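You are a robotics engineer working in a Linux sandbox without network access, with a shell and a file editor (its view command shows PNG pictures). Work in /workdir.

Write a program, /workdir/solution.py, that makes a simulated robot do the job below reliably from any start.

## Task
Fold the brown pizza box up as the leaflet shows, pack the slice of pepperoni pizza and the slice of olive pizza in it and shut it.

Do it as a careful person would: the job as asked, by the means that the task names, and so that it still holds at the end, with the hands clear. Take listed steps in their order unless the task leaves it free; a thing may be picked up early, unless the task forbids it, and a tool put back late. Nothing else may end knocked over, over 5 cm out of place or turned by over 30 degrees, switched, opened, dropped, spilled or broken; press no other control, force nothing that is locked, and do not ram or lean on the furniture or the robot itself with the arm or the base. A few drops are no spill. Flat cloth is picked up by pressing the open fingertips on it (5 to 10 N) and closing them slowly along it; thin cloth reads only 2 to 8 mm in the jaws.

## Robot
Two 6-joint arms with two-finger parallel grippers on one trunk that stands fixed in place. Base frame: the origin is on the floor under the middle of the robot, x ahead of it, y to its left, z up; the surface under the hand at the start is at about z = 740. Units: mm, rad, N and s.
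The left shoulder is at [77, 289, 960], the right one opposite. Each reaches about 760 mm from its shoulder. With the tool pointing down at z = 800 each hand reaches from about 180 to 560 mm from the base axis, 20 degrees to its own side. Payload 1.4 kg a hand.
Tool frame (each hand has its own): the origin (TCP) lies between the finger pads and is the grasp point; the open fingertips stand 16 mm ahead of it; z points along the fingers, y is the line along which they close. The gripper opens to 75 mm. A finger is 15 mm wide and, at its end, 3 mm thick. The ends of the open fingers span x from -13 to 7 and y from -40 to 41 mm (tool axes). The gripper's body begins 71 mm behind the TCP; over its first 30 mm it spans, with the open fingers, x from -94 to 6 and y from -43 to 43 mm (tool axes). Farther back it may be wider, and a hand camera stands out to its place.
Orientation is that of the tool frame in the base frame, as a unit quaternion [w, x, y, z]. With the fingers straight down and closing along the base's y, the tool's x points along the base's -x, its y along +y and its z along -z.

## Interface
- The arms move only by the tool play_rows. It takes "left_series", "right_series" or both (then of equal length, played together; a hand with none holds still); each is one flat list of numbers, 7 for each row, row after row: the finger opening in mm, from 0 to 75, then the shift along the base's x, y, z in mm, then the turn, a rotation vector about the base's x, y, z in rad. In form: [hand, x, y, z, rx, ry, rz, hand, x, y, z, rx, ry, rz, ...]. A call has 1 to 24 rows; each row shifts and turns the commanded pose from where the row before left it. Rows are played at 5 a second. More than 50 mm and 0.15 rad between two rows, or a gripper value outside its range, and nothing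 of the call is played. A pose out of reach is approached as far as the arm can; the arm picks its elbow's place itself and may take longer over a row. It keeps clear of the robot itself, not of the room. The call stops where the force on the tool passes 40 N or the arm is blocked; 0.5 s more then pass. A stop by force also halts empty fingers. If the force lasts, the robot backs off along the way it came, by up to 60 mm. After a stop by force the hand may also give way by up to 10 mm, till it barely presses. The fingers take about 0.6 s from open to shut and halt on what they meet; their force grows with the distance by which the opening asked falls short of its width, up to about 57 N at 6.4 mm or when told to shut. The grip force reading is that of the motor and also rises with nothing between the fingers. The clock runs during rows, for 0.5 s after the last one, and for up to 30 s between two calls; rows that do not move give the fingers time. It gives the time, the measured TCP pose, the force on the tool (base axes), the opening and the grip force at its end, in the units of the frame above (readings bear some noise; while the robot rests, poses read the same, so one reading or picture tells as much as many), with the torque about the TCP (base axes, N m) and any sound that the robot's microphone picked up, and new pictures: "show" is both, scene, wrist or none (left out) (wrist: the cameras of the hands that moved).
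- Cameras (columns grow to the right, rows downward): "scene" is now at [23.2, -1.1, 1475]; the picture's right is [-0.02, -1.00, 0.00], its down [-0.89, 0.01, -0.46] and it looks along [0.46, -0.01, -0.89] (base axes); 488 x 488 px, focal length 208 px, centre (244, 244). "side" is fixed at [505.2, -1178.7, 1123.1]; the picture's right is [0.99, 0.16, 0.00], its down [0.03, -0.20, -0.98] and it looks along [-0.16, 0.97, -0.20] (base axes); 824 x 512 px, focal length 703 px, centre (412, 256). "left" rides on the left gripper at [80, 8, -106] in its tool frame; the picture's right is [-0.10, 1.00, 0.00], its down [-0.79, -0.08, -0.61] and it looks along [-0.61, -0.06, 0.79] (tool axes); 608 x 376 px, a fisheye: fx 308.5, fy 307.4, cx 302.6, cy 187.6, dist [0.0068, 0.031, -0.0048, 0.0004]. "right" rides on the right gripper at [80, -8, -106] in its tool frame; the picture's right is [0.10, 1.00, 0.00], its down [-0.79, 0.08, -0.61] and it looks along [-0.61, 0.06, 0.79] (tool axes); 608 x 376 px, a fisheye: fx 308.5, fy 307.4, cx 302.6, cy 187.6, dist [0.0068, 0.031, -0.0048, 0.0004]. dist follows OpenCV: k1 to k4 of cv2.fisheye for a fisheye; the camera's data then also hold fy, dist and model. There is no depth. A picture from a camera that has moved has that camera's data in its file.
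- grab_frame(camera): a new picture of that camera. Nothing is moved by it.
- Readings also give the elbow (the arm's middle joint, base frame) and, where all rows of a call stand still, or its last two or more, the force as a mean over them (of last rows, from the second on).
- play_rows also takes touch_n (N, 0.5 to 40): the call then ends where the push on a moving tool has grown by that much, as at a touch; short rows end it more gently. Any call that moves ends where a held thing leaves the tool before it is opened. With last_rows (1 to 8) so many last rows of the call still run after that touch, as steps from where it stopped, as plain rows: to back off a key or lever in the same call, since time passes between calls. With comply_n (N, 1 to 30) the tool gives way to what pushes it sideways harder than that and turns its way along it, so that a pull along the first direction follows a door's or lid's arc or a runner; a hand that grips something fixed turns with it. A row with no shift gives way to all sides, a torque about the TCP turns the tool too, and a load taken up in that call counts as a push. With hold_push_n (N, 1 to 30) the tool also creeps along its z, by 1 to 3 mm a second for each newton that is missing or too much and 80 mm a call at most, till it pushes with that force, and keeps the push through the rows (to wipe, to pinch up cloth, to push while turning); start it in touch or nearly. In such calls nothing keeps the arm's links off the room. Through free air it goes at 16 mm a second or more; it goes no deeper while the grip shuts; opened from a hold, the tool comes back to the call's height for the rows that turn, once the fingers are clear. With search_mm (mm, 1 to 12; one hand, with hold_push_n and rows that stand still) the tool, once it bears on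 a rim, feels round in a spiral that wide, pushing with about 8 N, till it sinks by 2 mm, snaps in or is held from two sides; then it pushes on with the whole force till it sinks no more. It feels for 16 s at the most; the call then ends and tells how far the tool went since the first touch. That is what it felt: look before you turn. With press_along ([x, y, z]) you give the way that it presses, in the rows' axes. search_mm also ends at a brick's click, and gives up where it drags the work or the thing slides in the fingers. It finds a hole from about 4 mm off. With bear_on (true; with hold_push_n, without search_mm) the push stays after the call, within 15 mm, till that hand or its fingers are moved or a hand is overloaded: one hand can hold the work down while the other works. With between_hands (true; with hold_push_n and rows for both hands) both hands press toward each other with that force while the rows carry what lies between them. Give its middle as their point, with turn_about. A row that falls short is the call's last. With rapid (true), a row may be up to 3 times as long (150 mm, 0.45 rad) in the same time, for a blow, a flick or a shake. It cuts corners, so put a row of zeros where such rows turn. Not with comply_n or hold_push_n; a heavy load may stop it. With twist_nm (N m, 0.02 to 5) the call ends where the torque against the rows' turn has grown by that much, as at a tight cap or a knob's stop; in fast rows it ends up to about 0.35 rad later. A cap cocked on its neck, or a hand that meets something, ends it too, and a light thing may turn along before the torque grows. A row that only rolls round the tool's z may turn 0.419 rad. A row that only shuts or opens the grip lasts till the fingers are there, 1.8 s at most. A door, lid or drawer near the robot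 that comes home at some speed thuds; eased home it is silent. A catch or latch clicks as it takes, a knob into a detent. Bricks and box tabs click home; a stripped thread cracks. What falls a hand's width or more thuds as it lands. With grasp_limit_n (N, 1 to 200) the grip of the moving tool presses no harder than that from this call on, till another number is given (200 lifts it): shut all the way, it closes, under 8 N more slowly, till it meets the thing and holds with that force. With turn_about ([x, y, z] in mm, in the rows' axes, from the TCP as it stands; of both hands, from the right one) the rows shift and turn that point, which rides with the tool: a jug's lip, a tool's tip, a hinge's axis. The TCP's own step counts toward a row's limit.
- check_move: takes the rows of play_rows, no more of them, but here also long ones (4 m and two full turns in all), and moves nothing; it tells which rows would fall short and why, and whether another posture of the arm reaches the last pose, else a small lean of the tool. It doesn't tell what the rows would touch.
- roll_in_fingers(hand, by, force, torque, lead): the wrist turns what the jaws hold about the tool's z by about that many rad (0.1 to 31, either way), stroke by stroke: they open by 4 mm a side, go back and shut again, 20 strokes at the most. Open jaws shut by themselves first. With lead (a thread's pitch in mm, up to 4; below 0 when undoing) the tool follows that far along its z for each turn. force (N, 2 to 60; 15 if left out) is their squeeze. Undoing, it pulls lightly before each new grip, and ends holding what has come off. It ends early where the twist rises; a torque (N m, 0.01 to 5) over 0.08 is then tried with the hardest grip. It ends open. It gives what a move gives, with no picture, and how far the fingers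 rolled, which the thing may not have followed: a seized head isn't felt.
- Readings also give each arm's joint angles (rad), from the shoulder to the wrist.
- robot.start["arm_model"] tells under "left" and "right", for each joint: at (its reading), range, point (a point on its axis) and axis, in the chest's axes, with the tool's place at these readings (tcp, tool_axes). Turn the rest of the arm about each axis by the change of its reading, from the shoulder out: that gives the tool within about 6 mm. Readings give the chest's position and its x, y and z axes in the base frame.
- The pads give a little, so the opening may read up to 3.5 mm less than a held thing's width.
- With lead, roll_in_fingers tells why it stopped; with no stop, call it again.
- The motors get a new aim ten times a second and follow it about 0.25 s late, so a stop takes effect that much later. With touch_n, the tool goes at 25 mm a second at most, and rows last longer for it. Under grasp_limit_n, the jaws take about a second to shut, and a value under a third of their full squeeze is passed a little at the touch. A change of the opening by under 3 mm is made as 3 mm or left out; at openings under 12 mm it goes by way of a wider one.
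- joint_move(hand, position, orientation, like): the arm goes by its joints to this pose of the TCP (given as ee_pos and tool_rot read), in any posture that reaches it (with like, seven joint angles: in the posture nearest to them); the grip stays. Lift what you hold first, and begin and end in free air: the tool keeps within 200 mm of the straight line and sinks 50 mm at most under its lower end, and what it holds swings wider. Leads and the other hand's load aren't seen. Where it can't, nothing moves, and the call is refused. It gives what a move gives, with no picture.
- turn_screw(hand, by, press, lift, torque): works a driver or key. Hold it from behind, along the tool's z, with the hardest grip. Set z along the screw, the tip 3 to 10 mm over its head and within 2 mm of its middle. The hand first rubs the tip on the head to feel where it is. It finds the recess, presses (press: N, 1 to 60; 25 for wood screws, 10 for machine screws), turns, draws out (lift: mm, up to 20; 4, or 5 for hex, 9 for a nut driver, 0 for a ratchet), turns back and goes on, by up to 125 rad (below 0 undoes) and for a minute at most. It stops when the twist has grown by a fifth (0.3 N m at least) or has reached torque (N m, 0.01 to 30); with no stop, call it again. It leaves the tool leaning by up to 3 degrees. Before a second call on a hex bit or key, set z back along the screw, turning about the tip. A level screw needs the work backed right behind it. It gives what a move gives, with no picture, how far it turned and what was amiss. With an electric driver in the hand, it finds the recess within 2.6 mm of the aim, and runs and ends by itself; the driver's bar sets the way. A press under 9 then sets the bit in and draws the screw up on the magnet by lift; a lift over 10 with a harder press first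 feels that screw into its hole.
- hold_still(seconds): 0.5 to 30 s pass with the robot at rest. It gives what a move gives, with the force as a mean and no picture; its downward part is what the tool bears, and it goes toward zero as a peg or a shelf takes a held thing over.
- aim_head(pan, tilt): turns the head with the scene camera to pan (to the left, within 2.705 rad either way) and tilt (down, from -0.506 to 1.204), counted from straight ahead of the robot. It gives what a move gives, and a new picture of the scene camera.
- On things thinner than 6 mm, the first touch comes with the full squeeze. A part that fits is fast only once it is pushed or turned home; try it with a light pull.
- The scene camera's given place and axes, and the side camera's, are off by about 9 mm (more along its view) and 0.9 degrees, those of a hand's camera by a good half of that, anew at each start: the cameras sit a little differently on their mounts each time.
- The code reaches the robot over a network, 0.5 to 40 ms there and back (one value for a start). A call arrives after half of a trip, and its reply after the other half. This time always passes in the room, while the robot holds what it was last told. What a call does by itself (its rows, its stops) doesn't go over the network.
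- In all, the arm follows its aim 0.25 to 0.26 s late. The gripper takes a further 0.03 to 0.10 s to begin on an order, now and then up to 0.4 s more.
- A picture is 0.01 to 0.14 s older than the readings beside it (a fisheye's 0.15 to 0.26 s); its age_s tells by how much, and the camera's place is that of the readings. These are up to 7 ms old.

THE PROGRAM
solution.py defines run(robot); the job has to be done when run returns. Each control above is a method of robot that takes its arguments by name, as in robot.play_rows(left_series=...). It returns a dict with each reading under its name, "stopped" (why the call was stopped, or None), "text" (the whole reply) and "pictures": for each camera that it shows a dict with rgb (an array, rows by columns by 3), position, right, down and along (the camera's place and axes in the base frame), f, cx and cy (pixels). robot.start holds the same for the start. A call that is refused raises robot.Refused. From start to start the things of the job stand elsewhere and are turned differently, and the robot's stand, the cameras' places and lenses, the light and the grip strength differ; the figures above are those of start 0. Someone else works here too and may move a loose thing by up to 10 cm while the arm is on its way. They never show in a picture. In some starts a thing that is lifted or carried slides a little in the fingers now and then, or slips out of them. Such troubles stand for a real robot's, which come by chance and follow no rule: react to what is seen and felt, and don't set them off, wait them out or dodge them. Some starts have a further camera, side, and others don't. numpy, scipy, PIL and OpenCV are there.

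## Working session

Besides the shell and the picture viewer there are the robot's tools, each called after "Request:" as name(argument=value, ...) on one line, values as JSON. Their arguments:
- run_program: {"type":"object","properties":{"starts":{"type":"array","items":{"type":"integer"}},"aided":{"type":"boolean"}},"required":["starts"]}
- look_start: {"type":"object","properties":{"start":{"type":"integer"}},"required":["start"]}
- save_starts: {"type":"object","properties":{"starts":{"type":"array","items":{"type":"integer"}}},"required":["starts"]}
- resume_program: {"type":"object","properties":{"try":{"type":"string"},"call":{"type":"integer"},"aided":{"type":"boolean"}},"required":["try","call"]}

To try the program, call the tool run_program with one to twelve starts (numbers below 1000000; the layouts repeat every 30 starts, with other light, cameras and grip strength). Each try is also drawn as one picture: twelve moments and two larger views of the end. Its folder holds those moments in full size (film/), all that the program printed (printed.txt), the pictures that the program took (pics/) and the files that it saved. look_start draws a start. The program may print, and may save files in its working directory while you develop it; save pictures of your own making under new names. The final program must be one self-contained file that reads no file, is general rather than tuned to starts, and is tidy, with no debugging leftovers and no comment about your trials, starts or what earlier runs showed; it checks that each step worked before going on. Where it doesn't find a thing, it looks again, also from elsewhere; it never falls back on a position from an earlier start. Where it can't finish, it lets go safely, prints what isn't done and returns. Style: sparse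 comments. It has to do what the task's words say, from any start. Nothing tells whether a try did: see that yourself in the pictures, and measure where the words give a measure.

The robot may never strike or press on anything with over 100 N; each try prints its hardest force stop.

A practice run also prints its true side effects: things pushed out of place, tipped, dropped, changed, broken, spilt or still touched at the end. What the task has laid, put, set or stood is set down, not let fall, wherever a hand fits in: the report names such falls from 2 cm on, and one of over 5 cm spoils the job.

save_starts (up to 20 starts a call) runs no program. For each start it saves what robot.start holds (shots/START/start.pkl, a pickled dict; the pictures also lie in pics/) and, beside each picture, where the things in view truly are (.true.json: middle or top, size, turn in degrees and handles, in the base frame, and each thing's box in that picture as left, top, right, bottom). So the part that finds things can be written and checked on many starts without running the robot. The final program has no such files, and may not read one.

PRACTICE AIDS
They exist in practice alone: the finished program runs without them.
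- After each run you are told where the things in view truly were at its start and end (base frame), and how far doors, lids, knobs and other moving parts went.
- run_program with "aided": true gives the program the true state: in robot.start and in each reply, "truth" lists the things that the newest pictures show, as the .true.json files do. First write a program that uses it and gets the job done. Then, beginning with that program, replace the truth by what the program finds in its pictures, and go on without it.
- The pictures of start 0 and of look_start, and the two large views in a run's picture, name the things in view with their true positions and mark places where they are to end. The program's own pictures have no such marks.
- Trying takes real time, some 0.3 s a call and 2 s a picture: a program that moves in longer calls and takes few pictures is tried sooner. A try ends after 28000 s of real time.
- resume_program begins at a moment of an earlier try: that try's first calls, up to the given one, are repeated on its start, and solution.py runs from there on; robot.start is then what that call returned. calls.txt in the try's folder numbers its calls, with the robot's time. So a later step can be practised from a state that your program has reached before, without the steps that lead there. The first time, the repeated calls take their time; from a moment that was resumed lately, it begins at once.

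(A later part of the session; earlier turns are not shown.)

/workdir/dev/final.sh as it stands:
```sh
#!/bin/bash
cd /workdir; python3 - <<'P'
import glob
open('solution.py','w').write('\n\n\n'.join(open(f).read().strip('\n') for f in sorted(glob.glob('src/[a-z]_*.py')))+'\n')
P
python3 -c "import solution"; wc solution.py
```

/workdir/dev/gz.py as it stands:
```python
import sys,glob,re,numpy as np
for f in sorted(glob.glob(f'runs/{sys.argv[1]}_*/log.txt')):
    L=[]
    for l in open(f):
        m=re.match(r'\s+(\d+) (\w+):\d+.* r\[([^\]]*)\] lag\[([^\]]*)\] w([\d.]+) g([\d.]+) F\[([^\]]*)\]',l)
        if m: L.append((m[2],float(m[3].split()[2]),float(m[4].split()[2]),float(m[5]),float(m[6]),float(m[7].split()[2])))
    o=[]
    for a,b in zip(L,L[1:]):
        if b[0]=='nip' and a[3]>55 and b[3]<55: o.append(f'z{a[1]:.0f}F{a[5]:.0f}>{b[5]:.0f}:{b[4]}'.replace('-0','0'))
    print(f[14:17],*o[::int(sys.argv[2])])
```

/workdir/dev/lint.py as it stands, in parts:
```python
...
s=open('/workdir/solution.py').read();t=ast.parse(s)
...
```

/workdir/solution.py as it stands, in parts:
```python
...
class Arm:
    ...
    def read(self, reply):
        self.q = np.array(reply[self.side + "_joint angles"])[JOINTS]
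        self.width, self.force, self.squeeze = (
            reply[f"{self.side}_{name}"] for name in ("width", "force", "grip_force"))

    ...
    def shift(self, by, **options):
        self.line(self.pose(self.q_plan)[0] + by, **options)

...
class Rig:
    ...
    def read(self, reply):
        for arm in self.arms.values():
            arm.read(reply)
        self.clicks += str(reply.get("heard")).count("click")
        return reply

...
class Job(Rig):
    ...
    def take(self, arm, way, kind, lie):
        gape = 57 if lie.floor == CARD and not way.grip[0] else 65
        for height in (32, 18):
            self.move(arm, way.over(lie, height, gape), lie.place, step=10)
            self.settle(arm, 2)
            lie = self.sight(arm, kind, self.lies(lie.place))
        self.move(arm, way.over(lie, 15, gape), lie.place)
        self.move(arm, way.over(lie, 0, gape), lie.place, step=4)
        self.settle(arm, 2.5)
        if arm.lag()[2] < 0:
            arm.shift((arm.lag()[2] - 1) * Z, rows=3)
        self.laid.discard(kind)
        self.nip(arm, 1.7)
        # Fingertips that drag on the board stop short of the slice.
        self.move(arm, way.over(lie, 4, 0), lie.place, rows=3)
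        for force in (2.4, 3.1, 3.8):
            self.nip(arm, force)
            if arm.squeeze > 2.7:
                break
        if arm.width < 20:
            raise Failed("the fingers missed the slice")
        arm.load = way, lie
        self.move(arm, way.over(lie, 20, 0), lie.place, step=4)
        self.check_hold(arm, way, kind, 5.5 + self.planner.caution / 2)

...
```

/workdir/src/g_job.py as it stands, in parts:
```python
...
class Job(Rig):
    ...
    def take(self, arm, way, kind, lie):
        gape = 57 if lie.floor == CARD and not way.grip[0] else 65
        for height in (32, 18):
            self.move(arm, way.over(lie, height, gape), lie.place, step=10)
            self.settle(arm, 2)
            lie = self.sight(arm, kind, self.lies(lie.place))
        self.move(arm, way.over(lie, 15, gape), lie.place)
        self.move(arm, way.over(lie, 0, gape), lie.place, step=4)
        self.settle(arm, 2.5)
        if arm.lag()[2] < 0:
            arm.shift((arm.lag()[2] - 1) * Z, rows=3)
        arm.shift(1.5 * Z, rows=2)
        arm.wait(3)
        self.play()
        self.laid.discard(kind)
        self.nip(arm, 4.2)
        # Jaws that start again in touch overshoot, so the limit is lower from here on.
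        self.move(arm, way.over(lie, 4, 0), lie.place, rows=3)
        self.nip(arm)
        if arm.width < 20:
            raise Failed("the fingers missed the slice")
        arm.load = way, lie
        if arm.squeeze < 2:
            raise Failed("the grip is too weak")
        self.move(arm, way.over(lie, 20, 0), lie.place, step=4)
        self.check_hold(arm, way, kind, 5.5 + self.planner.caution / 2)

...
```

```bash
cd /workdir && cp old/final4.py solution.py && python3 dev/gz.py 139 1 && grep "^T " runs/139_*/log.txt | grep -v " t[0-4]$" | cut -c15-130
```

```text
251 z15F-1>0:6.6 z15F0>0:3.9 z13F0>0:4.5 z14F0>0:3.7 z14F-1>0:4.1 z13F0>0:6.4 z13F0>0:7.7 z14F0>0:4.7 z14F-1>0:3.1 z13F-1>0:5.2 z15F0>0:4.3 z14F-1>0:7.7 z13F1>0:3.6 z13F1>0:5.6 z13F1>0:7.2 z14F0>0:4.1 z13F0>0:5.3 z14F1>0:4.8 z16F-1>0:3.4 z15F0>0:4.9 z17F0>0:4.3 z15F2>1:5.3 z15F0>0:4.4 z17F0>0:4.6
253 z13F-1>0:4.4 z14F-1>0:4.8 z14F-1>0:4.1 z15F-1>0:4.2 z14F-1>0:3.6 z16F-1>0:4.1 z14F0>0:4.1 z16F-1>0:3.7 z14F-1>0:5.7 z14F-1>0:3.1 z13F-1>0:4.6 z12F-1>0:3.7 z13F-1>0:3.3 z16F-1>0:7.5 z15F-1>0:7.9 z12F-1>0:2.9 z15F-1>0:5.5 z16F-1>0:7.4 z16F-1>0:6.8 z15F-1>0:4.7 z14F-1>0:4.7 z14F-1>0:3.0 z14F-1>0:3.4 z14F-1>0:3.6
264 z15F0>0:3.8 z14F0>0:4.4 z18F0>0:4.2 z13F-1>0:4.7 z13F-1>0:3.3 z13F0>0:7.4 z15F-1>0:4.5 z15F0>0:4.5 z13F-1>0:4.5 z14F-1>0:4.0 z15F-1>0:4.7 z14F-1>0:6.3 z13F0>0:3.3 z14F0>0:7.0 z14F0>0:3.9 z15F0>0:4.6 z13F0>0:4.0 z13F-1>0:4.9 z14F0>0:3.2 z12F0>0:7.0 z13F0>0:5.7 z15F0>0:3.2 z14F0>0:7.6 z13F0>0:5.4
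274 z15F-1>0:3.8 z13F-1>0:4.8 z14F0>0:4.7 z13F-1>0:3.5 z13F-1>0:4.1 z14F-1>0:3.6 z14F-1>0:3.7 z14F-1>0:3.9 z14F-1>0:5.9 z15F-1>0:4.5 z14F-1>0:8.2 z14F-1>0:7.7 z13F-1>0:5.3 z14F-1>0:3.4 z16F-1>0:6.8 z14F-1>0:7.2 z15F-1>0:6.4 z16F-1>0:3.6 z15F-1>0:7.6 z14F-1>0:7.6 z17F-1>0:6.3 z17F-1>0:7.6 z14F-1>0:4.6
298 z14F-1>0:4.5 z14F0>0:2.3 z14F-1>0:2.7 z14F-1>0:3.5 z14F0>0:3.0 z14F-1>0:3.5 z14F0>0:4.3 z14F0>0:3.6 z14F0>0:3.7 z14F0>0:3.7 z13F0>0:3.7 z14F-1>0:4.8 z13F0>0:3.9 z13F-1>0:3.3 z12F1>0:3.2 z13F1>0:3.2 z13F1>0:5.2 z16F0>0:3.9 z16F0>0:3.8 z14F-1>0:4.3 z14F1>0:2.3 z15F0>0:3.3 z14F0>0:3.7 z15F-1>0:4.5
317 z13F0>0:3.7 z13F-1>0:4.5 z13F0>0:5.5 z14F0>0:5.9 z13F0>0:4.3 z13F0>0:6.9 z13F0>0:5.5 z13F0>0:5.6 z15F-1>0:4.9 z12F-1>0:3.3 z14F-1>0:3.8 z12F-1>0:4.7 z13F-1>0:3.4 z15F-1>0:6.1 z14F-1>0:3.7 z17F-1>0:4.8 z15F-1>0:4.3 z16F-1>0:4.4 z15F-1>0:4.6 z17F-1>0:4.2 z18F-1>0:3.4 z13F-1>0:4.0 z14F-1>0:4.5 z14F-1>0:4.8
251/log.txt:T p 0.0 8.0 0.0 4.2:37.4/6.6 2.6:37.4/6.7 FAIL the slice hangs loose 2.6:37.4/5.9
251/log.txt:T o 180.0 8.0 0.0 4.2:47.9/3.4 2.6:47.9/3.7 FAIL the slice hangs loose 2.6:47.9/3.2
251/log.txt:T o 180.0 8.0 0.0 4.2:47.9/4.3 2.6:47.9/4.0 FAIL the slice hangs loose 2.6:47.9/4.2
251/log.txt:T o 180.0 8.0 0.0 4.2:49.7/4.6 2.6:49.7/4.6 FAIL the slice hangs loose 2.6:49.7/4.3
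253/log.txt:T o 0.0 8.0 0.0 4.2:36.0/5.5 2.6:36.0/5.9 FAIL the slice hangs loose 2.6:36.0/6.3
253/log.txt:T o 0.0 8.0 0.0 4.2:35.1/7.4 2.6:35.7/6.8 FAIL the slice hangs loose 2.6:35.7/6.9
253/log.txt:T o 0.0 8.0 0.0 4.2:36.1/6.8 2.6:36.3/6.2 FAIL the slice hangs loose 2.6:36.3/6.9
264/log.txt:T p 180.0 8.0 0.0 4.2:45.4/4.2 2.6:45.4/4.1 FAIL the slice hangs loose 2.6:45.4/4.2
264/log.txt:T p 180.0 8.0 0.0 4.2:39.7/7.4 2.6:40.3/6.8 FAIL stopped in row 8 (righ 2.6:0.0/0.0
274/log.txt:T p 180.0 8.0 0.0 FAIL the slice has moved
274/log.txt:T p 180.0 8.0 0.0 4.2:41.2/8.2 2.6:41.9/6.7 FAIL stopped in row 8 (righ 2.6:0.0/14.2
274/log.txt:T o 0.0 8.0 0.0 4.2:40.9/7.2 2.6:41.2/6.3 FAIL stopped in row 1 (righ 2.6:0.7/0.2
317/log.txt:T o 180.0 8.0 0.0 4.2:48.0/3.4 2.6:48.0/3.9 FAIL the slice hangs loose 2.6:48.0/3.6
```

```bash
cd /workdir; for f in runs/{117,119,121,126,134}_*/log.txt; do grep -A1 "passed its limit" $f | grep -v "^!\|^--" | sed -E 's/\|.*//' | awk -v f=${f:5:12} '{print f, $0}' | cut -c1-170; done; for s in 313 319 323; do echo $s; cut -c1-110 runs/135_start$s/printed.txt; done
```

```text
117_start238     89 stroke:2161 l[86. 0. 12.] lag[-0.3 -0.3 3.9] w47.0 g1.8 F[-0. 1. 3.] 
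117_start238     465 stroke:2161 l[ 77. 234. 15.] lag[-7.9 3.6 0.3] w47.0 g2.0 F[-0. -2. 5.] 
117_start238     666 lay:2541 r[-33. -15. 5.] lag[1.4 0.5 8.2] w42.7 g2.7 F[-0. -1. -0.] 
119_start242     89 stroke:2189 l[-99. 31. 3.] lag[ 0.7 -1. -1.2] w65.2 g3.3 F[-1. 0. 4.] 
119_start242     156 stroke:2189 l[107. 32. 1.] lag[-5.2 -1.9 -1.6] w52.9 g0.3 F[-2. 1. 0.] 
119_start244     74 stroke:2193 l[-96. 0. 3.] lag[ 4.4 -0.1 -1.9] w74.8 g0.2 F[-1. 0. 3.] 
119_start251     487 stroke:2207 l[ 77. 203. 15.] lag[-6.7 4.7 0.9] w47.2 g0.1 F[-1. -0. 0.] 
121_start259     85 stroke:2225 l[-94. -31. 8.] lag[13.5 0.9 7.6] w61.2 g1.8 F[ 1. -2. 4.] 
121_start259     196 stroke:2225 l[91. -3. 10.] lag[-3.3 2.8 5.6] w50.5 g1.0 F[ 1. -0. 2.] 
121_start263     58 stroke:2225 l[100. -31. 14.] lag[0.2 1.1 3. ] w51.1 g0.1 F[-1. -0. 4.] 
126_start278     93 stroke:2246 l[68. 0. 16.] lag[-5.5 -0.1 -6.7] w45.8 g0.8 F[ 1. -1. 5.] 
126_start279     470 stroke:2232 l[ 79. 236. 12.] lag[-8.1 2. 4.1] w52.5 g2.5 F[ 0. -1. 5.] 
126_start279     523 stroke:2232 l[ 74. 238. 11.] lag[-10.5 -0.4 3.2] w49.9 g1.4 F[-0. 0. 4.] 
126_start281     64 stroke:2232 l[102. -2. 13.] lag[-1.8 1.5 4.3] w50.1 g0.0 F[-1. -0. 1.] 
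126_start284     179 stroke:2246 l[-88. 30. 17.] lag[25.5 0.9 -8.2] w44.5 g0.6 F[ 0. -0. 1.] 
126_start287     77 stroke:2232 l[ 95. -28. 9.] lag[-5.4 -2.3 9.7] w59.8 g1.5 F[0. 0. 3.] 
126_start287     99 stroke:2232 l[94. 1. 12.] lag[-5.1 -0.8 5.9] w55.7 g1.6 F[ 0. -1. 4.] 
134_start630     182 stroke:2251 l[-100. 3. 5.] lag[ 8.9 -3.3 10.5] w56.4 g2.2 F[-1. -1. 4.] 
313
Trouble: stopped in row 24 (left hand): the force on the tool passed its limit at 40 N (the readings are from 
The box is folded, packed and shut.
319
Trouble: stopped in row 11 (left hand): the force on the tool passed its limit at 40 N (the readings are from 
Trouble: stopped in row 19 (left hand): the force on the tool passed its limit at 40 N (the readings are from 
Trouble: there is no clear way for the right arm
Trouble: there is no clear way for the right arm
Trouble: there is no clear way for the right arm
The box is folded, packed and shut.
323
Trouble: stopped in row 18 (left hand): the force on the tool passed its limit at 40 N (the readings are from 
The box is folded, packed and shut.
```

```bash
cd /workdir && python3 - <<'E'
p='src/g_job.py';s=open(p).read()
old='''        arm.shift(1.5 * Z, rows=2)
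'''
new='''        # Fingertips that drag on the board stop short of the slice.
        arm.shift(1.5 * Z, rows=2)
'''
assert s.count(old)==1;open(p,'w').write(s.replace(old,new))
E
dev/final.sh && python3 dev/lint.py && cp solution.py old/final5.py && cp -r src old/src_140 && diff old/final4.py old/final5.py
```

```text
  2898  15721 132564 solution.py
attrs never read []
{100: 0, 105: 0, 110: 0, 115: 0, 120: 0}
1262c1262
<     def nip(self, arm, force=2.4):
---
>     def nip(self, arm, force=2.6):
2649,2650d2648
<         self.laid.discard(kind)
<         self.nip(arm, 1.7)
2651a2650,2655
>         arm.shift(1.5 * Z, rows=2)
>         arm.wait(3)
>         self.play()
>         self.laid.discard(kind)
>         self.nip(arm, 4.2)
>         # Jaws that start again in touch overshoot, so the limit is lower from here on.
2653,2656c2657
<         for force in (2.4, 3.1, 3.8):
<             self.nip(arm, force)
<             if arm.squeeze > 2.7:
<                 break
---
>         self.nip(arm)
2659a2661,2662
>         if arm.squeeze < 2:
>             raise Failed("the grip is too weak")
```

Request:
run_program(starts=[324,325,326,327,328,329,330,331,332,333,334,335])

```text
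start 324: the program ran to its end; ended at 1681 s after 773 calls; force stops 0; side effects: none; picture: runs/140_start324/film.png
truly, at the start (base frame, mm): brown pizza box middle [340.0, 199.0, 741.0], turned 7.0 degrees; slice of pepperoni pizza middle [507.0, -149.0, 761.0], turned -82.0 degrees; brown pizza box inside top [339.0, 201.0, 743.0], turned 7.0 degrees; slice of olive pizza middle [472.0, -48.0, 761.0], turned 100.0 degrees; brown pizza box left side middle [230.0, 186.0, 741.0], turned to 0.0 degrees (shut 90.0, open 0.0); brown pizza box front wall middle [353.0, 85.0, 741.0], turned to -0.0 degrees (shut 90.0, open 0.0); brown pizza box left front ear middle [244.0, 70.0, 741.0], turned to -0.0 degrees (shut 90.0, open 0.0); brown pizza box wall top middle [357.0, 57.0, 741.0], turned to -0.0 degrees (shut 90.0, open 0.0); brown pizza box inner wall middle [360.0, 31.0, 741.0], turned to 0.0 degrees (shut 90.0, open 0.0); brown pizza box right side middle [449.0, 213.0, 741.0], turned to 0.0 degrees (shut 90.0, open 0.0); brown pizza box back wall middle [326.0, 314.0, 741.0], turned to -0.0 degrees (shut 90.0, open 0.0); brown pizza box left back ear middle [216.0, 301.0, 741.0], turned to 0.0 degrees (shut 90.0, open 0.0); brown pizza box right front ear middle [463.0, 96.0, 741.0], turned to -0.0 degrees (shut 90.0, open 0.0); brown pizza box right back ear middle [436.0, 327.0, 741.0], turned to 0.0 degrees (shut 90.0, open 0.0); brown pizza box lid middle [313.0, 424.0, 741.0], turned to 0.0 degrees (shut 90.0, open 0.0); brown pizza box left lid wing middle [212.0, 415.0, 741.0], turned to 0.0 degrees (shut 90.0, open 0.0)
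truly, at the end (base frame, mm): brown pizza box middle [317.0, 140.0, 741.0], turned 10.0 degrees; slice of pepperoni pizza middle [362.0, 170.0, 752.0], turned 43.0 degrees; brown pizza box inside top [317.0, 142.0, 743.0], turned 10.0 degrees; slice of olive pizza middle [317.0, 103.0, 752.0], turned 70.0 degrees; brown pizza box back wall middle [300.0, 231.0, 766.0], turned to 87.5 degrees (shut 90.0, open 0.0); brown pizza box left back ear middle [242.0, 216.0, 766.0], turned to 89.5 degrees (shut 90.0, open 0.0); brown pizza box right back ear middle [360.0, 238.0, 766.0], turned to 89.4 degrees (shut 90.0, open 0.0); brown pizza box lid middle [316.0, 147.0, 786.0], turned to 94.6 degrees (shut 90.0, open 0.0); brown pizza box left lid wing middle [237.0, 130.0, 767.0], turned to 95.0 degrees (shut 90.0, open 0.0); brown pizza box left side middle [232.0, 124.0, 766.0], turned to 89.6 degrees (shut 90.0, open 0.0); brown pizza box right lid wing middle [397.0, 159.0, 767.0], turned to 90.5 degrees (shut 90.0, open 0.0); brown pizza box right side middle [402.0, 156.0, 766.0], turned to 89.6 degrees (shut 90.0, open 0.0)
truly, parts that move: brown pizza box left side turns from 90 (shut) to 0 (open) degrees: 0 at the start, 0 to 138.6 on the way, 89.6 at the end; brown pizza box front wall turns from 90 (shut) to 0 (open) degrees: -0 at the start, -0 to 91 on the way, 89.4 at the end; brown pizza box left front ear turns from 90 (shut) to 0 (open) degrees: -0 at the start, -7.6 to 172 on the way, 89.6 at the end; brown pizza box wall top turns from 90 (shut) to 0 (open) degrees: -0 at the start, -0.2 to 98.1 on the way, 89.2 at the end; brown pizza box inner wall turns from 90 (shut) to 0 (open) degrees: 0 at the start, 0 to 109.6 on the way, 89.9 at the end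; brown pizza box right side turns from 90 (shut) to 0 (open) degrees: 0 at the start, 0 to 137.4 on the way, 89.6 at the end; brown pizza box back wall turns from 90 (shut) to 0 (open) degrees: -0 at the start, -0.9 to 90.5 on the way, 87.5 at the end; brown pizza box left back ear turns from 90 (shut) to 0 (open) degrees: 0 at the start, -7.6 to 172 on the way, 89.5 at the end
Trouble: the slice hangs loose
Trouble: stopped in row 3 (right hand): the held thing left the tool; the commanded pose is now the measured one
The box is folded, packed and shut.

start 325: the program ran to its end; ended at 1512 s after 717 calls; force stops 0; side effects: none; picture: runs/140_start325/film.png
truly, at the start (base frame, mm): brown pizza box middle [401.0, 110.0, 741.0], turned -9.0 degrees; slice of pepperoni pizza middle [339.0, -191.0, 761.0], turned 108.0 degrees; brown pizza box inside top [401.0, 112.0, 743.0], turned -9.0 degrees; slice of olive pizza middle [390.0, -285.0, 761.0], turned -70.0 degrees; brown pizza box lid flap middle [455.0, 438.0, 741.0], turned to 0.0 degrees (shut 90.0, open 0.0); brown pizza box left lid wing middle [339.0, 353.0, 741.0], turned to 0.0 degrees (shut 90.0, open 0.0); brown pizza box lid middle [438.0, 333.0, 741.0], turned to 0.0 degrees (shut 90.0, open 0.0); wooden serving board middle [365.0, -238.0, 746.0], turned -152.0 degrees; brown pizza box inner wall middle [373.0, -58.0, 741.0], turned to 0.0 degrees (shut 90.0, open 0.0); brown pizza box wall top middle [377.0, -31.0, 741.0], turned to -0.0 degrees (shut 90.0, open 0.0); brown pizza box left back ear middle [311.0, 242.0, 741.0], turned to 0.0 degrees (shut 90.0, open 0.0); brown pizza box left front ear middle [273.0, 12.0, 741.0], turned to -0.0 degrees (shut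 90.0, open 0.0); brown pizza box right lid wing middle [538.0, 320.0, 741.0], turned to 0.0 degrees (shut 90.0, open 0.0); brown pizza box front wall middle [382.0, -4.0, 741.0], turned to -0.0 degrees (shut 90.0, open 0.0); brown pizza box back wall middle [420.0, 224.0, 741.0], turned to -0.0 degrees (shut 90.0, open 0.0); brown pizza box right front ear middle [491.0, -24.0, 741.0], turned to -0.0 degrees (shut 90.0, open 0.0)
truly, at the end (base frame, mm): brown pizza box middle [370.0, 57.0, 741.0], turned 7.0 degrees; slice of pepperoni pizza middle [338.0, 47.0, 752.0], turned -142.0 degrees; brown pizza box inside top [369.0, 59.0, 743.0], turned 7.0 degrees; slice of olive pizza middle [405.0, 69.0, 752.0], turned 37.0 degrees; wooden serving board middle [365.0, -238.0, 746.0], turned -152.0 degrees; brown pizza box left back ear middle [300.0, 138.0, 766.0], turned to 89.9 degrees (shut 90.0, open 0.0); brown pizza box back wall middle [359.0, 149.0, 766.0], turned to 87.8 degrees (shut 90.0, open 0.0); brown pizza box right back ear middle [419.0, 151.0, 766.0], turned to 89.9 degrees (shut 90.0, open 0.0)
truly, parts that move: brown pizza box lid flap turns from 90 (shut) to 0 (open) degrees: 0 at the start, 0 to 116.5 on the way, 85.4 at the end; brown pizza box left lid wing turns from 90 (shut) to 0 (open) degrees: 0 at the start, 0 to 172 on the way, 92.8 at the end; brown pizza box lid turns from 90 (shut) to 0 (open) degrees: 0 at the start, -7.6 to 94.3 on the way, 94.3 at the end; brown pizza box inner wall turns from 90 (shut) to 0 (open) degrees: 0 at the start, 0 to 101.3 on the way, 89.1 at the end; brown pizza box wall top turns from 90 (shut) to 0 (open) degrees: -0 at the start, -0 to 98.4 on the way, 90.1 at the end; brown pizza box left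 back ear turns from 90 (shut) to 0 (open) degrees: 0 at the start, -1.4 to 168 on the way, 89.9 at the end; brown pizza box left front ear turns from 90 (shut) to 0 (open) degrees: -0 at the start, -1.4 to 165.2 on the way, 89.6 at the end; brown pizza box right lid wing turns from 90 (shut) to 0 (open) degrees: 0 at the start, 0 to 172 on the way, 90.2 at the end
The box is folded, packed and shut.

start 326: the program ran to its end; ended at 1602 s after 756 calls; force stops 0; side effects: none; picture: runs/140_start326/film.png
truly, at the start (base frame, mm): brown pizza box middle [371.0, 133.0, 741.0], turned -3.0 degrees; slice of pepperoni pizza middle [511.0, -207.0, 761.0], turned -36.0 degrees; brown pizza box inside top [372.0, 135.0, 743.0], turned -3.0 degrees; slice of olive pizza middle [414.0, -161.0, 761.0], turned 146.0 degrees; brown pizza box left side middle [261.0, 139.0, 741.0], turned to 0.0 degrees (shut 90.0, open 0.0); brown pizza box left front ear middle [256.0, 21.0, 741.0], turned to -0.0 degrees (shut 90.0, open 0.0); brown pizza box front wall middle [366.0, 18.0, 741.0], turned to -0.0 degrees (shut 90.0, open 0.0); brown pizza box left back ear middle [266.0, 254.0, 741.0], turned to 0.0 degrees (shut 90.0, open 0.0); brown pizza box wall top middle [365.0, -10.0, 741.0], turned to -0.0 degrees (shut 90.0, open 0.0); brown pizza box back wall middle [377.0, 249.0, 741.0], turned to -0.0 degrees (shut 90.0, open 0.0); brown pizza box inner wall middle [364.0, -36.0, 741.0], turned to 0.0 degrees (shut 90.0, open 0.0); brown pizza box right side middle [482.0, 128.0, 741.0], turned to 0.0 degrees (shut 90.0, open 0.0); brown pizza box right front ear middle [476.0, 11.0, 741.0], turned to -0.0 degrees (shut 90.0, open 0.0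); brown pizza box right back ear middle [487.0, 243.0, 741.0], turned to 0.0 degrees (shut 90.0, open 0.0); brown pizza box left lid wing middle [281.0, 367.0, 741.0], turned to 0.0 degrees (shut 90.0, open 0.0); brown pizza box lid middle [382.0, 359.0, 741.0], turned to 0.0 degrees (shut 90.0, open 0.0)
truly, at the end (base frame, mm): brown pizza box middle [366.0, 75.0, 741.0], turned 8.0 degrees; slice of pepperoni pizza middle [402.0, 85.0, 752.0], turned 39.0 degrees; brown pizza box inside top [365.0, 76.0, 743.0], turned 8.0 degrees; slice of olive pizza middle [334.0, 61.0, 752.0], turned -141.0 degrees; brown pizza box left back ear middle [294.0, 154.0, 766.0], turned to 89.5 degrees (shut 90.0, open 0.0); brown pizza box back wall middle [352.0, 166.0, 766.0], turned to 87.5 degrees (shut 90.0, open 0.0); brown pizza box right back ear middle [412.0, 171.0, 766.0], turned to 89.4 degrees (shut 90.0, open 0.0); wooden serving board middle [462.0, -184.0, 746.0], turned 64.0 degrees
truly, parts that move: brown pizza box left side turns from 90 (shut) to 0 (open) degrees: 0 at the start, 0 to 136.5 on the way, 89.6 at the end; brown pizza box left front ear turns from 90 (shut) to 0 (open) degrees: -0 at the start, -3.2 to 165.8 on the way, 89.6 at the end; brown pizza box front wall turns from 90 (shut) to 0 (open) degrees: -0 at the start, -0 to 90.8 on the way, 89.4 at the end; brown pizza box left back ear turns from 90 (shut) to 0 (open) degrees: 0 at the start, -3.2 to 172 on the way, 89.5 at the end; brown pizza box wall top turns from 90 (shut) to 0 (open) degrees: -0 at the start, -0.3 to 98.5 on the way, 90.2 at the end; brown pizza box back wall turns from 90 (shut) to 0 (open) degrees: -0 at the start, -0.2 to 90.5 on the way, 87.5 at the end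; brown pizza box inner wall turns from 90 (shut) to 0 (open) degrees: 0 at the start, 0 to 100.8 on the way, 88.9 at the end; brown pizza box right side turns from 90 (shut) to 0 (open) degrees: 0 at the start, 0 to 137.9 on the way, 89.6 at the end
Trouble: stopped in row 7 (right hand): the held thing left the tool; the commanded pose is now the measured one
The box is folded, packed and shut.

start 327: the program ran to its end; ended at 1575 s after 725 calls; force stops 0; side effects: none; picture: runs/140_start327/film.png
truly, at the start (base frame, mm): brown pizza box middle [375.0, 116.0, 741.0], turned 14.0 degrees; slice of pepperoni pizza middle [649.0, -202.0, 761.0], turned 0.0 degrees; brown pizza box inside top [375.0, 118.0, 743.0], turned 14.0 degrees; slice of olive pizza middle [544.0, -220.0, 761.0], turned -178.0 degrees; brown pizza box left side middle [268.0, 90.0, 741.0], turned to 0.0 degrees (shut 90.0, open 0.0); brown pizza box left back ear middle [241.0, 202.0, 741.0], turned to 0.0 degrees (shut 90.0, open 0.0); brown pizza box back wall middle [348.0, 229.0, 741.0], turned to -0.0 degrees (shut 90.0, open 0.0); brown pizza box left front ear middle [295.0, -24.0, 741.0], turned to -0.0 degrees (shut 90.0, open 0.0); brown pizza box front wall middle [402.0, 4.0, 741.0], turned to -0.0 degrees (shut 90.0, open 0.0); brown pizza box wall top middle [409.0, -23.0, 741.0], turned to -0.0 degrees (shut 90.0, open 0.0); brown pizza box right side middle [483.0, 142.0, 741.0], turned to 0.0 degrees (shut 90.0, open 0.0); brown pizza box inner wall middle [415.0, -49.0, 741.0], turned to 0.0 degrees (shut 90.0, open 0.0); brown pizza box right back ear middle [455.0, 254.0, 741.0], turned to 0.0 degrees (shut 90.0, open 0.0); brown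 pizza box right front ear middle [510.0, 28.0, 741.0], turned to -0.0 degrees (shut 90.0, open 0.0); brown pizza box left lid wing middle [223.0, 315.0, 741.0], turned to 0.0 degrees (shut 90.0, open 0.0); brown pizza box lid middle [322.0, 336.0, 741.0], turned to 0.0 degrees (shut 90.0, open 0.0)
truly, at the end (base frame, mm): brown pizza box middle [374.0, 78.0, 741.0], turned 4.0 degrees; slice of pepperoni pizza middle [414.0, 85.0, 752.0], turned 34.0 degrees; brown pizza box inside top [373.0, 80.0, 743.0], turned 4.0 degrees; slice of olive pizza middle [339.0, 70.0, 752.0], turned -145.0 degrees; brown pizza box left back ear middle [308.0, 162.0, 766.0], turned to 89.5 degrees (shut 90.0, open 0.0); brown pizza box back wall middle [367.0, 170.0, 766.0], turned to 87.5 degrees (shut 90.0, open 0.0); brown pizza box right back ear middle [427.0, 170.0, 766.0], turned to 89.5 degrees (shut 90.0, open 0.0)
truly, parts that move: brown pizza box left side turns from 90 (shut) to 0 (open) degrees: 0 at the start, 0 to 137.6 on the way, 89.6 at the end; brown pizza box left back ear turns from 90 (shut) to 0 (open) degrees: 0 at the start, -5.5 to 172 on the way, 89.5 at the end; brown pizza box back wall turns from 90 (shut) to 0 (open) degrees: -0 at the start, -1.6 to 90.5 on the way, 87.5 at the end; brown pizza box left front ear turns from 90 (shut) to 0 (open) degrees: -0 at the start, -5.5 to 172 on the way, 89.6 at the end; brown pizza box front wall turns from 90 (shut) to 0 (open) degrees: -0 at the start, -0 to 91.3 on the way, 89.4 at the end; brown pizza box wall top turns from 90 (shut) to 0 (open) degrees: -0 at the start, -0.2 to 98.6 on the way, 89.9 at the end; brown pizza box right side turns from 90 (shut) to 0 (open) degrees: 0 at the start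, 0 to 137.6 on the way, 89.6 at the end; brown pizza box inner wall turns from 90 (shut) to 0 (open) degrees: 0 at the start, 0 to 108.9 on the way, 89.2 at the end
The box is folded, packed and shut.

start 328: the program ran to its end; ended at 1639 s after 768 calls; force stops 0; side effects: none; picture: runs/140_start328/film.png
truly, at the start (base frame, mm): brown pizza box middle [394.0, 239.0, 741.0], turned 26.0 degrees; slice of pepperoni pizza middle [422.0, -131.0, 761.0], turned -159.0 degrees; brown pizza box inside top [394.0, 240.0, 743.0], turned 26.0 degrees; slice of olive pizza middle [513.0, -75.0, 761.0], turned 23.0 degrees; brown pizza box left side middle [295.0, 190.0, 741.0], turned to 0.0 degrees (shut 90.0, open 0.0); brown pizza box left back ear middle [245.0, 294.0, 741.0], turned to 0.0 degrees (shut 90.0, open 0.0); brown pizza box left front ear middle [346.0, 85.0, 741.0], turned to -0.0 degrees (shut 90.0, open 0.0); brown pizza box back wall middle [344.0, 343.0, 741.0], turned to -0.0 degrees (shut 90.0, open 0.0); brown pizza box front wall middle [445.0, 135.0, 741.0], turned to -0.0 degrees (shut 90.0, open 0.0); brown pizza box wall top middle [457.0, 110.0, 741.0], turned to -0.0 degrees (shut 90.0, open 0.0); brown pizza box right side middle [494.0, 287.0, 741.0], turned to -0.0 degrees (shut 90.0, open 0.0); brown pizza box inner wall middle [469.0, 86.0, 741.0], turned to 0.0 degrees (shut 90.0, open 0.0); brown pizza box right back ear middle [443.0, 391.0, 741.0], turned to 0.0 degrees (shut 90.0, open 0.0); brown pizza box right front ear middle [545.0, 182.0, 741.0], turned to -0.0 degrees (shut 90.0, open 0.0); brown pizza box left lid wing middle [203.0, 401.0, 741.0], turned to 0.0 degrees (shut 90.0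, open 0.0); brown pizza box lid middle [295.0, 442.0, 741.0], turned to -0.0 degrees (shut 90.0, open 0.0)
truly, at the end (base frame, mm): brown pizza box middle [350.0, 103.0, 741.0], turned 4.0 degrees; slice of pepperoni pizza middle [357.0, 145.0, 752.0], turned -115.0 degrees; brown pizza box inside top [350.0, 105.0, 743.0], turned 4.0 degrees; slice of olive pizza middle [352.0, 68.0, 752.0], turned 63.0 degrees; brown pizza box left back ear middle [285.0, 187.0, 766.0], turned to 89.8 degrees (shut 90.0, open 0.0); brown pizza box back wall middle [344.0, 195.0, 766.0], turned to 87.5 degrees (shut 90.0, open 0.0); brown pizza box right back ear middle [404.0, 195.0, 765.0], turned to 89.4 degrees (shut 90.0, open 0.0); brown pizza box lid middle [350.0, 110.0, 786.0], turned to 94.6 degrees (shut 90.0, open 0.0); brown pizza box left lid wing middle [269.0, 102.0, 767.0], turned to 93.1 degrees (shut 90.0, open 0.0); brown pizza box left side middle [264.0, 97.0, 766.0], turned to 89.6 degrees (shut 90.0, open 0.0)
truly, parts that move: brown pizza box left side turns from 90 (shut) to 0 (open) degrees: 0 at the start, 0 to 132.2 on the way, 89.6 at the end; brown pizza box left back ear turns from 90 (shut) to 0 (open) degrees: 0 at the start, 0 to 172 on the way, 89.8 at the end; brown pizza box left front ear turns from 90 (shut) to 0 (open) degrees: -0 at the start, -0 to 171.5 on the way, 89.6 at the end; brown pizza box back wall turns from 90 (shut) to 0 (open) degrees: -0 at the start, -0.9 to 90.5 on the way, 87.5 at the end; brown pizza box front wall turns from 90 (shut) to 0 (open) degrees: -0 at the start, -0.3 to 91.1 on the way, 89.4 at the end; brown pizza box wall top turns from 90 (shut) to 0 (open) degrees: -0 at the start, -0.3 to 98.1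 on the way, 89.7 at the end; brown pizza box right side turns from 90 (shut) to 0 (open) degrees: -0 at the start, -0 to 138.8 on the way, 90 at the end; brown pizza box inner wall turns from 90 (shut) to 0 (open) degrees: 0 at the start, 0 to 108.7 on the way, 89.4 at the end
The box is folded, packed and shut.

start 329: the program ran to its end; ended at 1505 s after 688 calls; force stops 1, the hardest at 40 N; side effects: none; picture: runs/140_start329/film.png
truly, at the start (base frame, mm): brown pizza box middle [416.0, 128.0, 741.0], turned 34.0 degrees; slice of pepperoni pizza middle [379.0, -212.0, 761.0], turned 155.0 degrees; brown pizza box inside top [415.0, 129.0, 743.0], turned 34.0 degrees; slice of olive pizza middle [482.0, -239.0, 761.0], turned -23.0 degrees; wooden serving board middle [430.0, -225.0, 746.0], turned -105.0 degrees; brown pizza box right lid wing middle [370.0, 374.0, 741.0], turned to 0.0 degrees (shut 90.0, open 0.0); brown pizza box left front ear middle [391.0, -31.0, 741.0], turned to -0.0 degrees (shut 90.0, open 0.0); brown pizza box lid flap middle [229.0, 403.0, 741.0], turned to 0.0 degrees (shut 90.0, open 0.0); brown pizza box lid middle [289.0, 315.0, 741.0], turned to 0.0 degrees (shut 90.0, open 0.0); brown pizza box inner wall middle [512.0, -13.0, 741.0], turned to 0.0 degrees (shut 90.0, open 0.0); brown pizza box wall top middle [496.0, 9.0, 741.0], turned to -0.0 degrees (shut 90.0, open 0.0); brown pizza box right back ear middle [443.0, 285.0, 741.0], turned to 0.0 degrees (shut 90.0, open 0.0); brown pizza box front wall middle [481.0, 32.0, 741.0], turned to -0.0 degrees (shut 90.0, open 0.0); brown pizza box left side middle [324.0, 66.0, 741.0], turned to 0.0 degrees (shut 90.0, open 0.0); brown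 pizza box back wall middle [351.0, 224.0, 741.0], turned to -0.0 degrees (shut 90.0, open 0.0); brown pizza box left lid wing middle [204.0, 261.0, 741.0], turned to 0.0 degrees (shut 90.0, open 0.0)
truly, at the end (base frame, mm): brown pizza box middle [340.0, 98.0, 741.0], turned 11.0 degrees; slice of pepperoni pizza middle [307.0, 82.0, 752.0], turned -138.0 degrees; brown pizza box inside top [340.0, 100.0, 743.0], turned 11.0 degrees; slice of olive pizza middle [375.0, 110.0, 752.0], turned 43.0 degrees; brown pizza box back wall middle [322.0, 189.0, 766.0], turned to 87.5 degrees (shut 90.0, open 0.0); brown pizza box left back ear middle [264.0, 173.0, 766.0], turned to 89.5 degrees (shut 90.0, open 0.0); brown pizza box right back ear middle [381.0, 197.0, 765.0], turned to 89.4 degrees (shut 90.0, open 0.0); wooden serving board middle [430.0, -225.0, 746.0], turned -105.0 degrees; brown pizza box lid middle [339.0, 105.0, 786.0], turned to 94.7 degrees (shut 90.0, open 0.0); brown pizza box left lid wing middle [259.0, 87.0, 767.0], turned to 91.9 degrees (shut 90.0, open 0.0); brown pizza box left side middle [255.0, 81.0, 766.0], turned to 89.6 degrees (shut 90.0, open 0.0)
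truly, parts that move: brown pizza box right lid wing turns from 90 (shut) to 0 (open) degrees: 0 at the start, 0 to 172 on the way, 90.2 at the end; brown pizza box left front ear turns from 90 (shut) to 0 (open) degrees: -0 at the start, -2.6 to 172 on the way, 89.6 at the end; brown pizza box lid flap turns from 90 (shut) to 0 (open) degrees: 0 at the start, 0 to 100.5 on the way, 85 at the end; brown pizza box lid turns from 90 (shut) to 0 (open) degrees: 0 at the start, -9.2 to 94.7 on the way, 94.7 at the end; brown pizza box inner wall turns from 90 (shut) to 0 (open) degrees: 0 at the start, 0 to 110.1 on the way, 89.8 at the end; brown pizza box wall top turns from 90 (shut) to 0 (open) degrees: -0 at the start, -0.3 to 98.6 on the way, 89.4 at the end; brown pizza box right back ear turns from 90 (shut) to 0 (open) degrees: 0 at the start, -10.3 to 172 on the way, 89.4 at the end; brown pizza box front wall turns from 90 (shut) to 0 (open) degrees: -0 at the start, -0 to 90.8 on the way, 89.4 at the end
Trouble: stopped in row 16 (left hand): the force on the tool passed its limit at 40 N (the readings are from after the stop); the commanded pose is now the measured one
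The box is folded, packed and shut.

start 330: the program ran to its end; ended at 1702 s after 731 calls; force stops 0; side effects: none; picture: runs/140_start330/film.png
truly, at the start (base frame, mm): brown pizza box middle [296.0, 130.0, 741.0], turned 28.0 degrees; slice of pepperoni pizza middle [340.0, -265.0, 761.0], turned -134.0 degrees; brown pizza box inside top [295.0, 132.0, 743.0], turned 28.0 degrees; slice of olive pizza middle [399.0, -175.0, 761.0], turned 48.0 degrees; wooden serving board middle [370.0, -220.0, 746.0], turned -34.0 degrees; brown pizza box inner wall middle [375.0, -21.0, 741.0], turned to 0.0 degrees (shut 90.0, open 0.0); brown pizza box left side middle [198.0, 79.0, 741.0], turned to 0.0 degrees (shut 90.0, open 0.0); brown pizza box wall top middle [362.0, 3.0, 741.0], turned to -0.0 degrees (shut 90.0, open 0.0); brown pizza box left front ear middle [252.0, -25.0, 741.0], turned to -0.0 degrees (shut 90.0, open 0.0); brown pizza box front wall middle [349.0, 27.0, 741.0], turned to -0.0 degrees (shut 90.0, open 0.0); brown pizza box back wall middle [242.0, 233.0, 741.0], turned to -0.0 degrees (shut 90.0, open 0.0); brown pizza box left back ear middle [145.0, 181.0, 741.0], turned to 0.0 degrees (shut 90.0, open 0.0); brown pizza box right side middle [394.0, 181.0, 741.0], turned to 0.0 degrees (shut 90.0, open 0.0); brown pizza box right front ear middle [448.0, 77.0, 741.0], turned to -0.0 degrees (shut 90.0, open 0.0); brown pizza box right back ear middle [341.0, 283.0, 741.0], turned to 0.0 degrees (shut 90.0, open 0.0); brown pizza box lid middle [191.0, 331.0, 741.0], turned to -0.0 degrees (shut 90.0, open 0.0)
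truly, at the end (base frame, mm): brown pizza box middle [299.0, 112.0, 741.0], turned 1.0 degrees; slice of pepperoni pizza middle [337.0, 116.0, 752.0], turned 31.0 degrees; brown pizza box inside top [299.0, 114.0, 743.0], turned 1.0 degrees; slice of olive pizza middle [263.0, 105.0, 752.0], turned -149.0 degrees; brown pizza box left back ear middle [238.0, 199.0, 766.0], turned to 89.5 degrees (shut 90.0, open 0.0); brown pizza box back wall middle [297.0, 205.0, 766.0], turned to 87.5 degrees (shut 90.0, open 0.0); brown pizza box right back ear middle [357.0, 202.0, 765.0], turned to 89.5 degrees (shut 90.0, open 0.0); wooden serving board middle [370.0, -220.0, 746.0], turned -34.0 degrees; brown pizza box lid middle [299.0, 119.0, 786.0], turned to 94.7 degrees (shut 90.0, open 0.0); brown pizza box left lid wing middle [218.0, 115.0, 767.0], turned to 92.8 degrees (shut 90.0, open 0.0); brown pizza box left side middle [212.0, 111.0, 766.0], turned to 89.6 degrees (shut 90.0, open 0.0); brown pizza box right lid wing middle [381.0, 118.0, 767.0], turned to 90.1 degrees (shut 90.0, open 0.0)
truly, parts that move: brown pizza box inner wall turns from 90 (shut) to 0 (open) degrees: 0 at the start, 0 to 108.4 on the way, 89.1 at the end; brown pizza box left side turns from 90 (shut) to 0 (open) degrees: 0 at the start, 0 to 129.7 on the way, 89.6 at the end; brown pizza box wall top turns from 90 (shut) to 0 (open) degrees: -0 at the start, -0.3 to 97.3 on the way, 90.1 at the end; brown pizza box left front ear turns from 90 (shut) to 0 (open) degrees: -0 at the start, -0 to 172 on the way, 89.6 at the end; brown pizza box front wall turns from 90 (shut) to 0 (open) degrees: -0 at the start, -0 to 90.9 on the way, 89.4 at the end; brown pizza box back wall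 turns from 90 (shut) to 0 (open) degrees: -0 at the start, -0.9 to 90.5 on the way, 87.5 at the end; brown pizza box left back ear turns from 90 (shut) to 0 (open) degrees: 0 at the start, 0 to 170.4 on the way, 89.5 at the end; brown pizza box right side turns from 90 (shut) to 0 (open) degrees: 0 at the start, 0 to 137.1 on the way, 90.5 at the end
The box is folded, packed and shut.

start 331: the program ran to its end; ended at 1672 s after 724 calls; force stops 0; side effects: none; picture: runs/140_start331/film.png
truly, at the start (base frame, mm): brown pizza box middle [390.0, 182.0, 741.0], turned 36.0 degrees; slice of pepperoni pizza middle [537.0, -94.0, 761.0], turned 62.0 degrees; brown pizza box inside top [389.0, 183.0, 743.0], turned 36.0 degrees; slice of olive pizza middle [505.0, -196.0, 761.0], turned -116.0 degrees; brown pizza box left side middle [300.0, 117.0, 741.0], turned to 0.0 degrees (shut 90.0, open 0.0); brown pizza box left back ear middle [233.0, 211.0, 741.0], turned to 0.0 degrees (shut 90.0, open 0.0); brown pizza box back wall middle [322.0, 276.0, 741.0], turned to -0.0 degrees (shut 90.0, open 0.0); brown pizza box left front ear middle [368.0, 22.0, 741.0], turned to -0.0 degrees (shut 90.0, open 0.0); brown pizza box front wall middle [457.0, 88.0, 741.0], turned to -0.0 degrees (shut 90.0, open 0.0); brown pizza box wall top middle [473.0, 66.0, 741.0], turned to -0.0 degrees (shut 90.0, open 0.0); brown pizza box right side middle [480.0, 246.0, 741.0], turned to 0.0 degrees (shut 90.0, open 0.0); brown pizza box left lid wing middle [174.0, 309.0, 741.0], turned to 0.0 degrees (shut 90.0, open 0.0); brown pizza box inner wall middle [489.0, 44.0, 741.0], turned to -0.0 degrees (shut 90.0, open 0.0); brown pizza box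 lid middle [258.0, 366.0, 741.0], turned to -0.0 degrees (shut 90.0, open 0.0); brown pizza box right back ear middle [412.0, 340.0, 741.0], turned to 0.0 degrees (shut 90.0, open 0.0); brown pizza box right front ear middle [548.0, 151.0, 741.0], turned to -0.0 degrees (shut 90.0, open 0.0)
truly, at the end (base frame, mm): brown pizza box middle [378.0, 113.0, 741.0], turned -3.0 degrees; slice of pepperoni pizza middle [381.0, 68.0, 752.0], turned 56.0 degrees; brown pizza box inside top [378.0, 115.0, 743.0], turned -3.0 degrees; slice of olive pizza middle [331.0, 136.0, 752.0], turned -33.0 degrees; brown pizza box left back ear middle [323.0, 205.0, 766.0], turned to 89.5 degrees (shut 90.0, open 0.0); brown pizza box back wall middle [383.0, 206.0, 766.0], turned to 87.5 degrees (shut 90.0, open 0.0); brown pizza box right back ear middle [442.0, 198.0, 765.0], turned to 89.5 degrees (shut 90.0, open 0.0); brown pizza box left lid wing middle [297.0, 122.0, 767.0], turned to 92.6 degrees (shut 90.0, open 0.0); brown pizza box left side middle [291.0, 118.0, 766.0], turned to 89.6 degrees (shut 90.0, open 0.0); brown pizza box lid middle [378.0, 120.0, 786.0], turned to 94.6 degrees (shut 90.0, open 0.0)
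truly, parts that move: brown pizza box left side turns from 90 (shut) to 0 (open) degrees: 0 at the start, 0 to 136.8 on the way, 89.6 at the end; brown pizza box left back ear turns from 90 (shut) to 0 (open) degrees: 0 at the start, -4.2 to 172 on the way, 89.5 at the end; brown pizza box back wall turns from 90 (shut) to 0 (open) degrees: -0 at the start, -0.8 to 90.5 on the way, 87.5 at the end; brown pizza box left front ear turns from 90 (shut) to 0 (open) degrees: -0 at the start, -4.2 to 172 on the way, 89.6 at the end; brown pizza box front wall turns from 90 (shut) to 0 (open) degrees: -0 at the start, -0 to 90.9 on the way, 89.4 at the end; brown pizza box wall top turns from 90 (shut) to 0 (open) degrees: -0 at the start, -0.2 to 98.3 on the way, 89.8 at the end; brown pizza box right side turns from 90 (shut) to 0 (open) degrees: 0 at the start, 0 to 137.4 on the way, 90.7 at the end; brown pizza box left lid wing turns from 90 (shut) to 0 (open) degrees: 0 at the start, 0 to 172 on the way, 92.6 at the end
Trouble: the slice hangs loose
The box is folded, packed and shut.

start 332: the program ran to its end; ended at 1567 s after 741 calls; force stops 0; side effects: none; picture: runs/140_start332/film.png
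truly, at the start (base frame, mm): brown pizza box middle [449.0, 195.0, 741.0], turned 1.0 degrees; slice of pepperoni pizza middle [573.0, -222.0, 761.0], turned -144.0 degrees; brown pizza box inside top [449.0, 196.0, 743.0], turned 1.0 degrees; slice of olive pizza middle [647.0, -145.0, 761.0], turned 38.0 degrees; brown pizza box left side middle [338.0, 192.0, 741.0], turned to 0.0 degrees (shut 90.0, open 0.0); brown pizza box left front ear middle [341.0, 75.0, 741.0], turned to -0.0 degrees (shut 90.0, open 0.0); brown pizza box left back ear middle [336.0, 308.0, 741.0], turned to 0.0 degrees (shut 90.0, open 0.0); brown pizza box front wall middle [451.0, 79.0, 741.0], turned to -0.0 degrees (shut 90.0, open 0.0); brown pizza box wall top middle [452.0, 51.0, 741.0], turned to -0.0 degrees (shut 90.0, open 0.0); brown pizza box back wall middle [447.0, 310.0, 741.0], turned to -0.0 degrees (shut 90.0, open 0.0); brown pizza box inner wall middle [452.0, 24.0, 741.0], turned to 0.0 degrees (shut 90.0, open 0.0); brown pizza box right side middle [560.0, 197.0, 741.0], turned to 0.0 degrees (shut 90.0, open 0.0); brown pizza box right front ear middle [562.0, 79.0, 741.0], turned to -0.0 degrees (shut 90.0, open 0.0); brown pizza box right back ear middle [557.0, 312.0, 741.0], turned to 0.0 degrees (shut 90.0, open 0.0); brown pizza box left lid wing middle [344.0, 422.0, 741.0], turned to 0.0 degrees (shut 90.0, open 0.0); brown pizza box lid middle [445.0, 421.0, 741.0], turned to 0.0 degrees (shut 90.0, open 0.0)
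truly, at the end (base frame, mm): brown pizza box middle [484.0, 88.0, 741.0], turned 3.0 degrees; slice of pepperoni pizza middle [488.0, 48.0, 752.0], turned -53.0 degrees; brown pizza box inside top [484.0, 89.0, 743.0], turned 3.0 degrees; slice of olive pizza middle [472.0, 118.0, 752.0], turned 122.0 degrees; brown pizza box left back ear middle [420.0, 173.0, 766.0], turned to 89.4 degrees (shut 90.0, open 0.0)
truly, parts that move: brown pizza box left side turns from 90 (shut) to 0 (open) degrees: 0 at the start, 0 to 134.6 on the way, 89.6 at the end; brown pizza box left front ear turns from 90 (shut) to 0 (open) degrees: -0 at the start, -0.7 to 172 on the way, 89.6 at the end; brown pizza box left back ear turns from 90 (shut) to 0 (open) degrees: 0 at the start, -0.7 to 169.9 on the way, 89.4 at the end; brown pizza box front wall turns from 90 (shut) to 0 (open) degrees: -0 at the start, -0 to 91.1 on the way, 89.4 at the end; brown pizza box wall top turns from 90 (shut) to 0 (open) degrees: -0 at the start, -0.2 to 98.5 on the way, 90.4 at the end; brown pizza box back wall turns from 90 (shut) to 0 (open) degrees: -0 at the start, -0.9 to 90.5 on the way, 87.5 at the end; brown pizza box inner wall turns from 90 (shut) to 0 (open) degrees: 0 at the start, 0 to 109 on the way, 88.8 at the end; brown pizza box right side turns from 90 (shut) to 0 (open) degrees: 0 at the start, 0 to 137.5 on the way, 90.4 at the end
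The box is folded, packed and shut.

start 333: the program ran to its end; ended at 1810 s after 835 calls; force stops 0; side effects: none; picture: runs/140_start333/film.png
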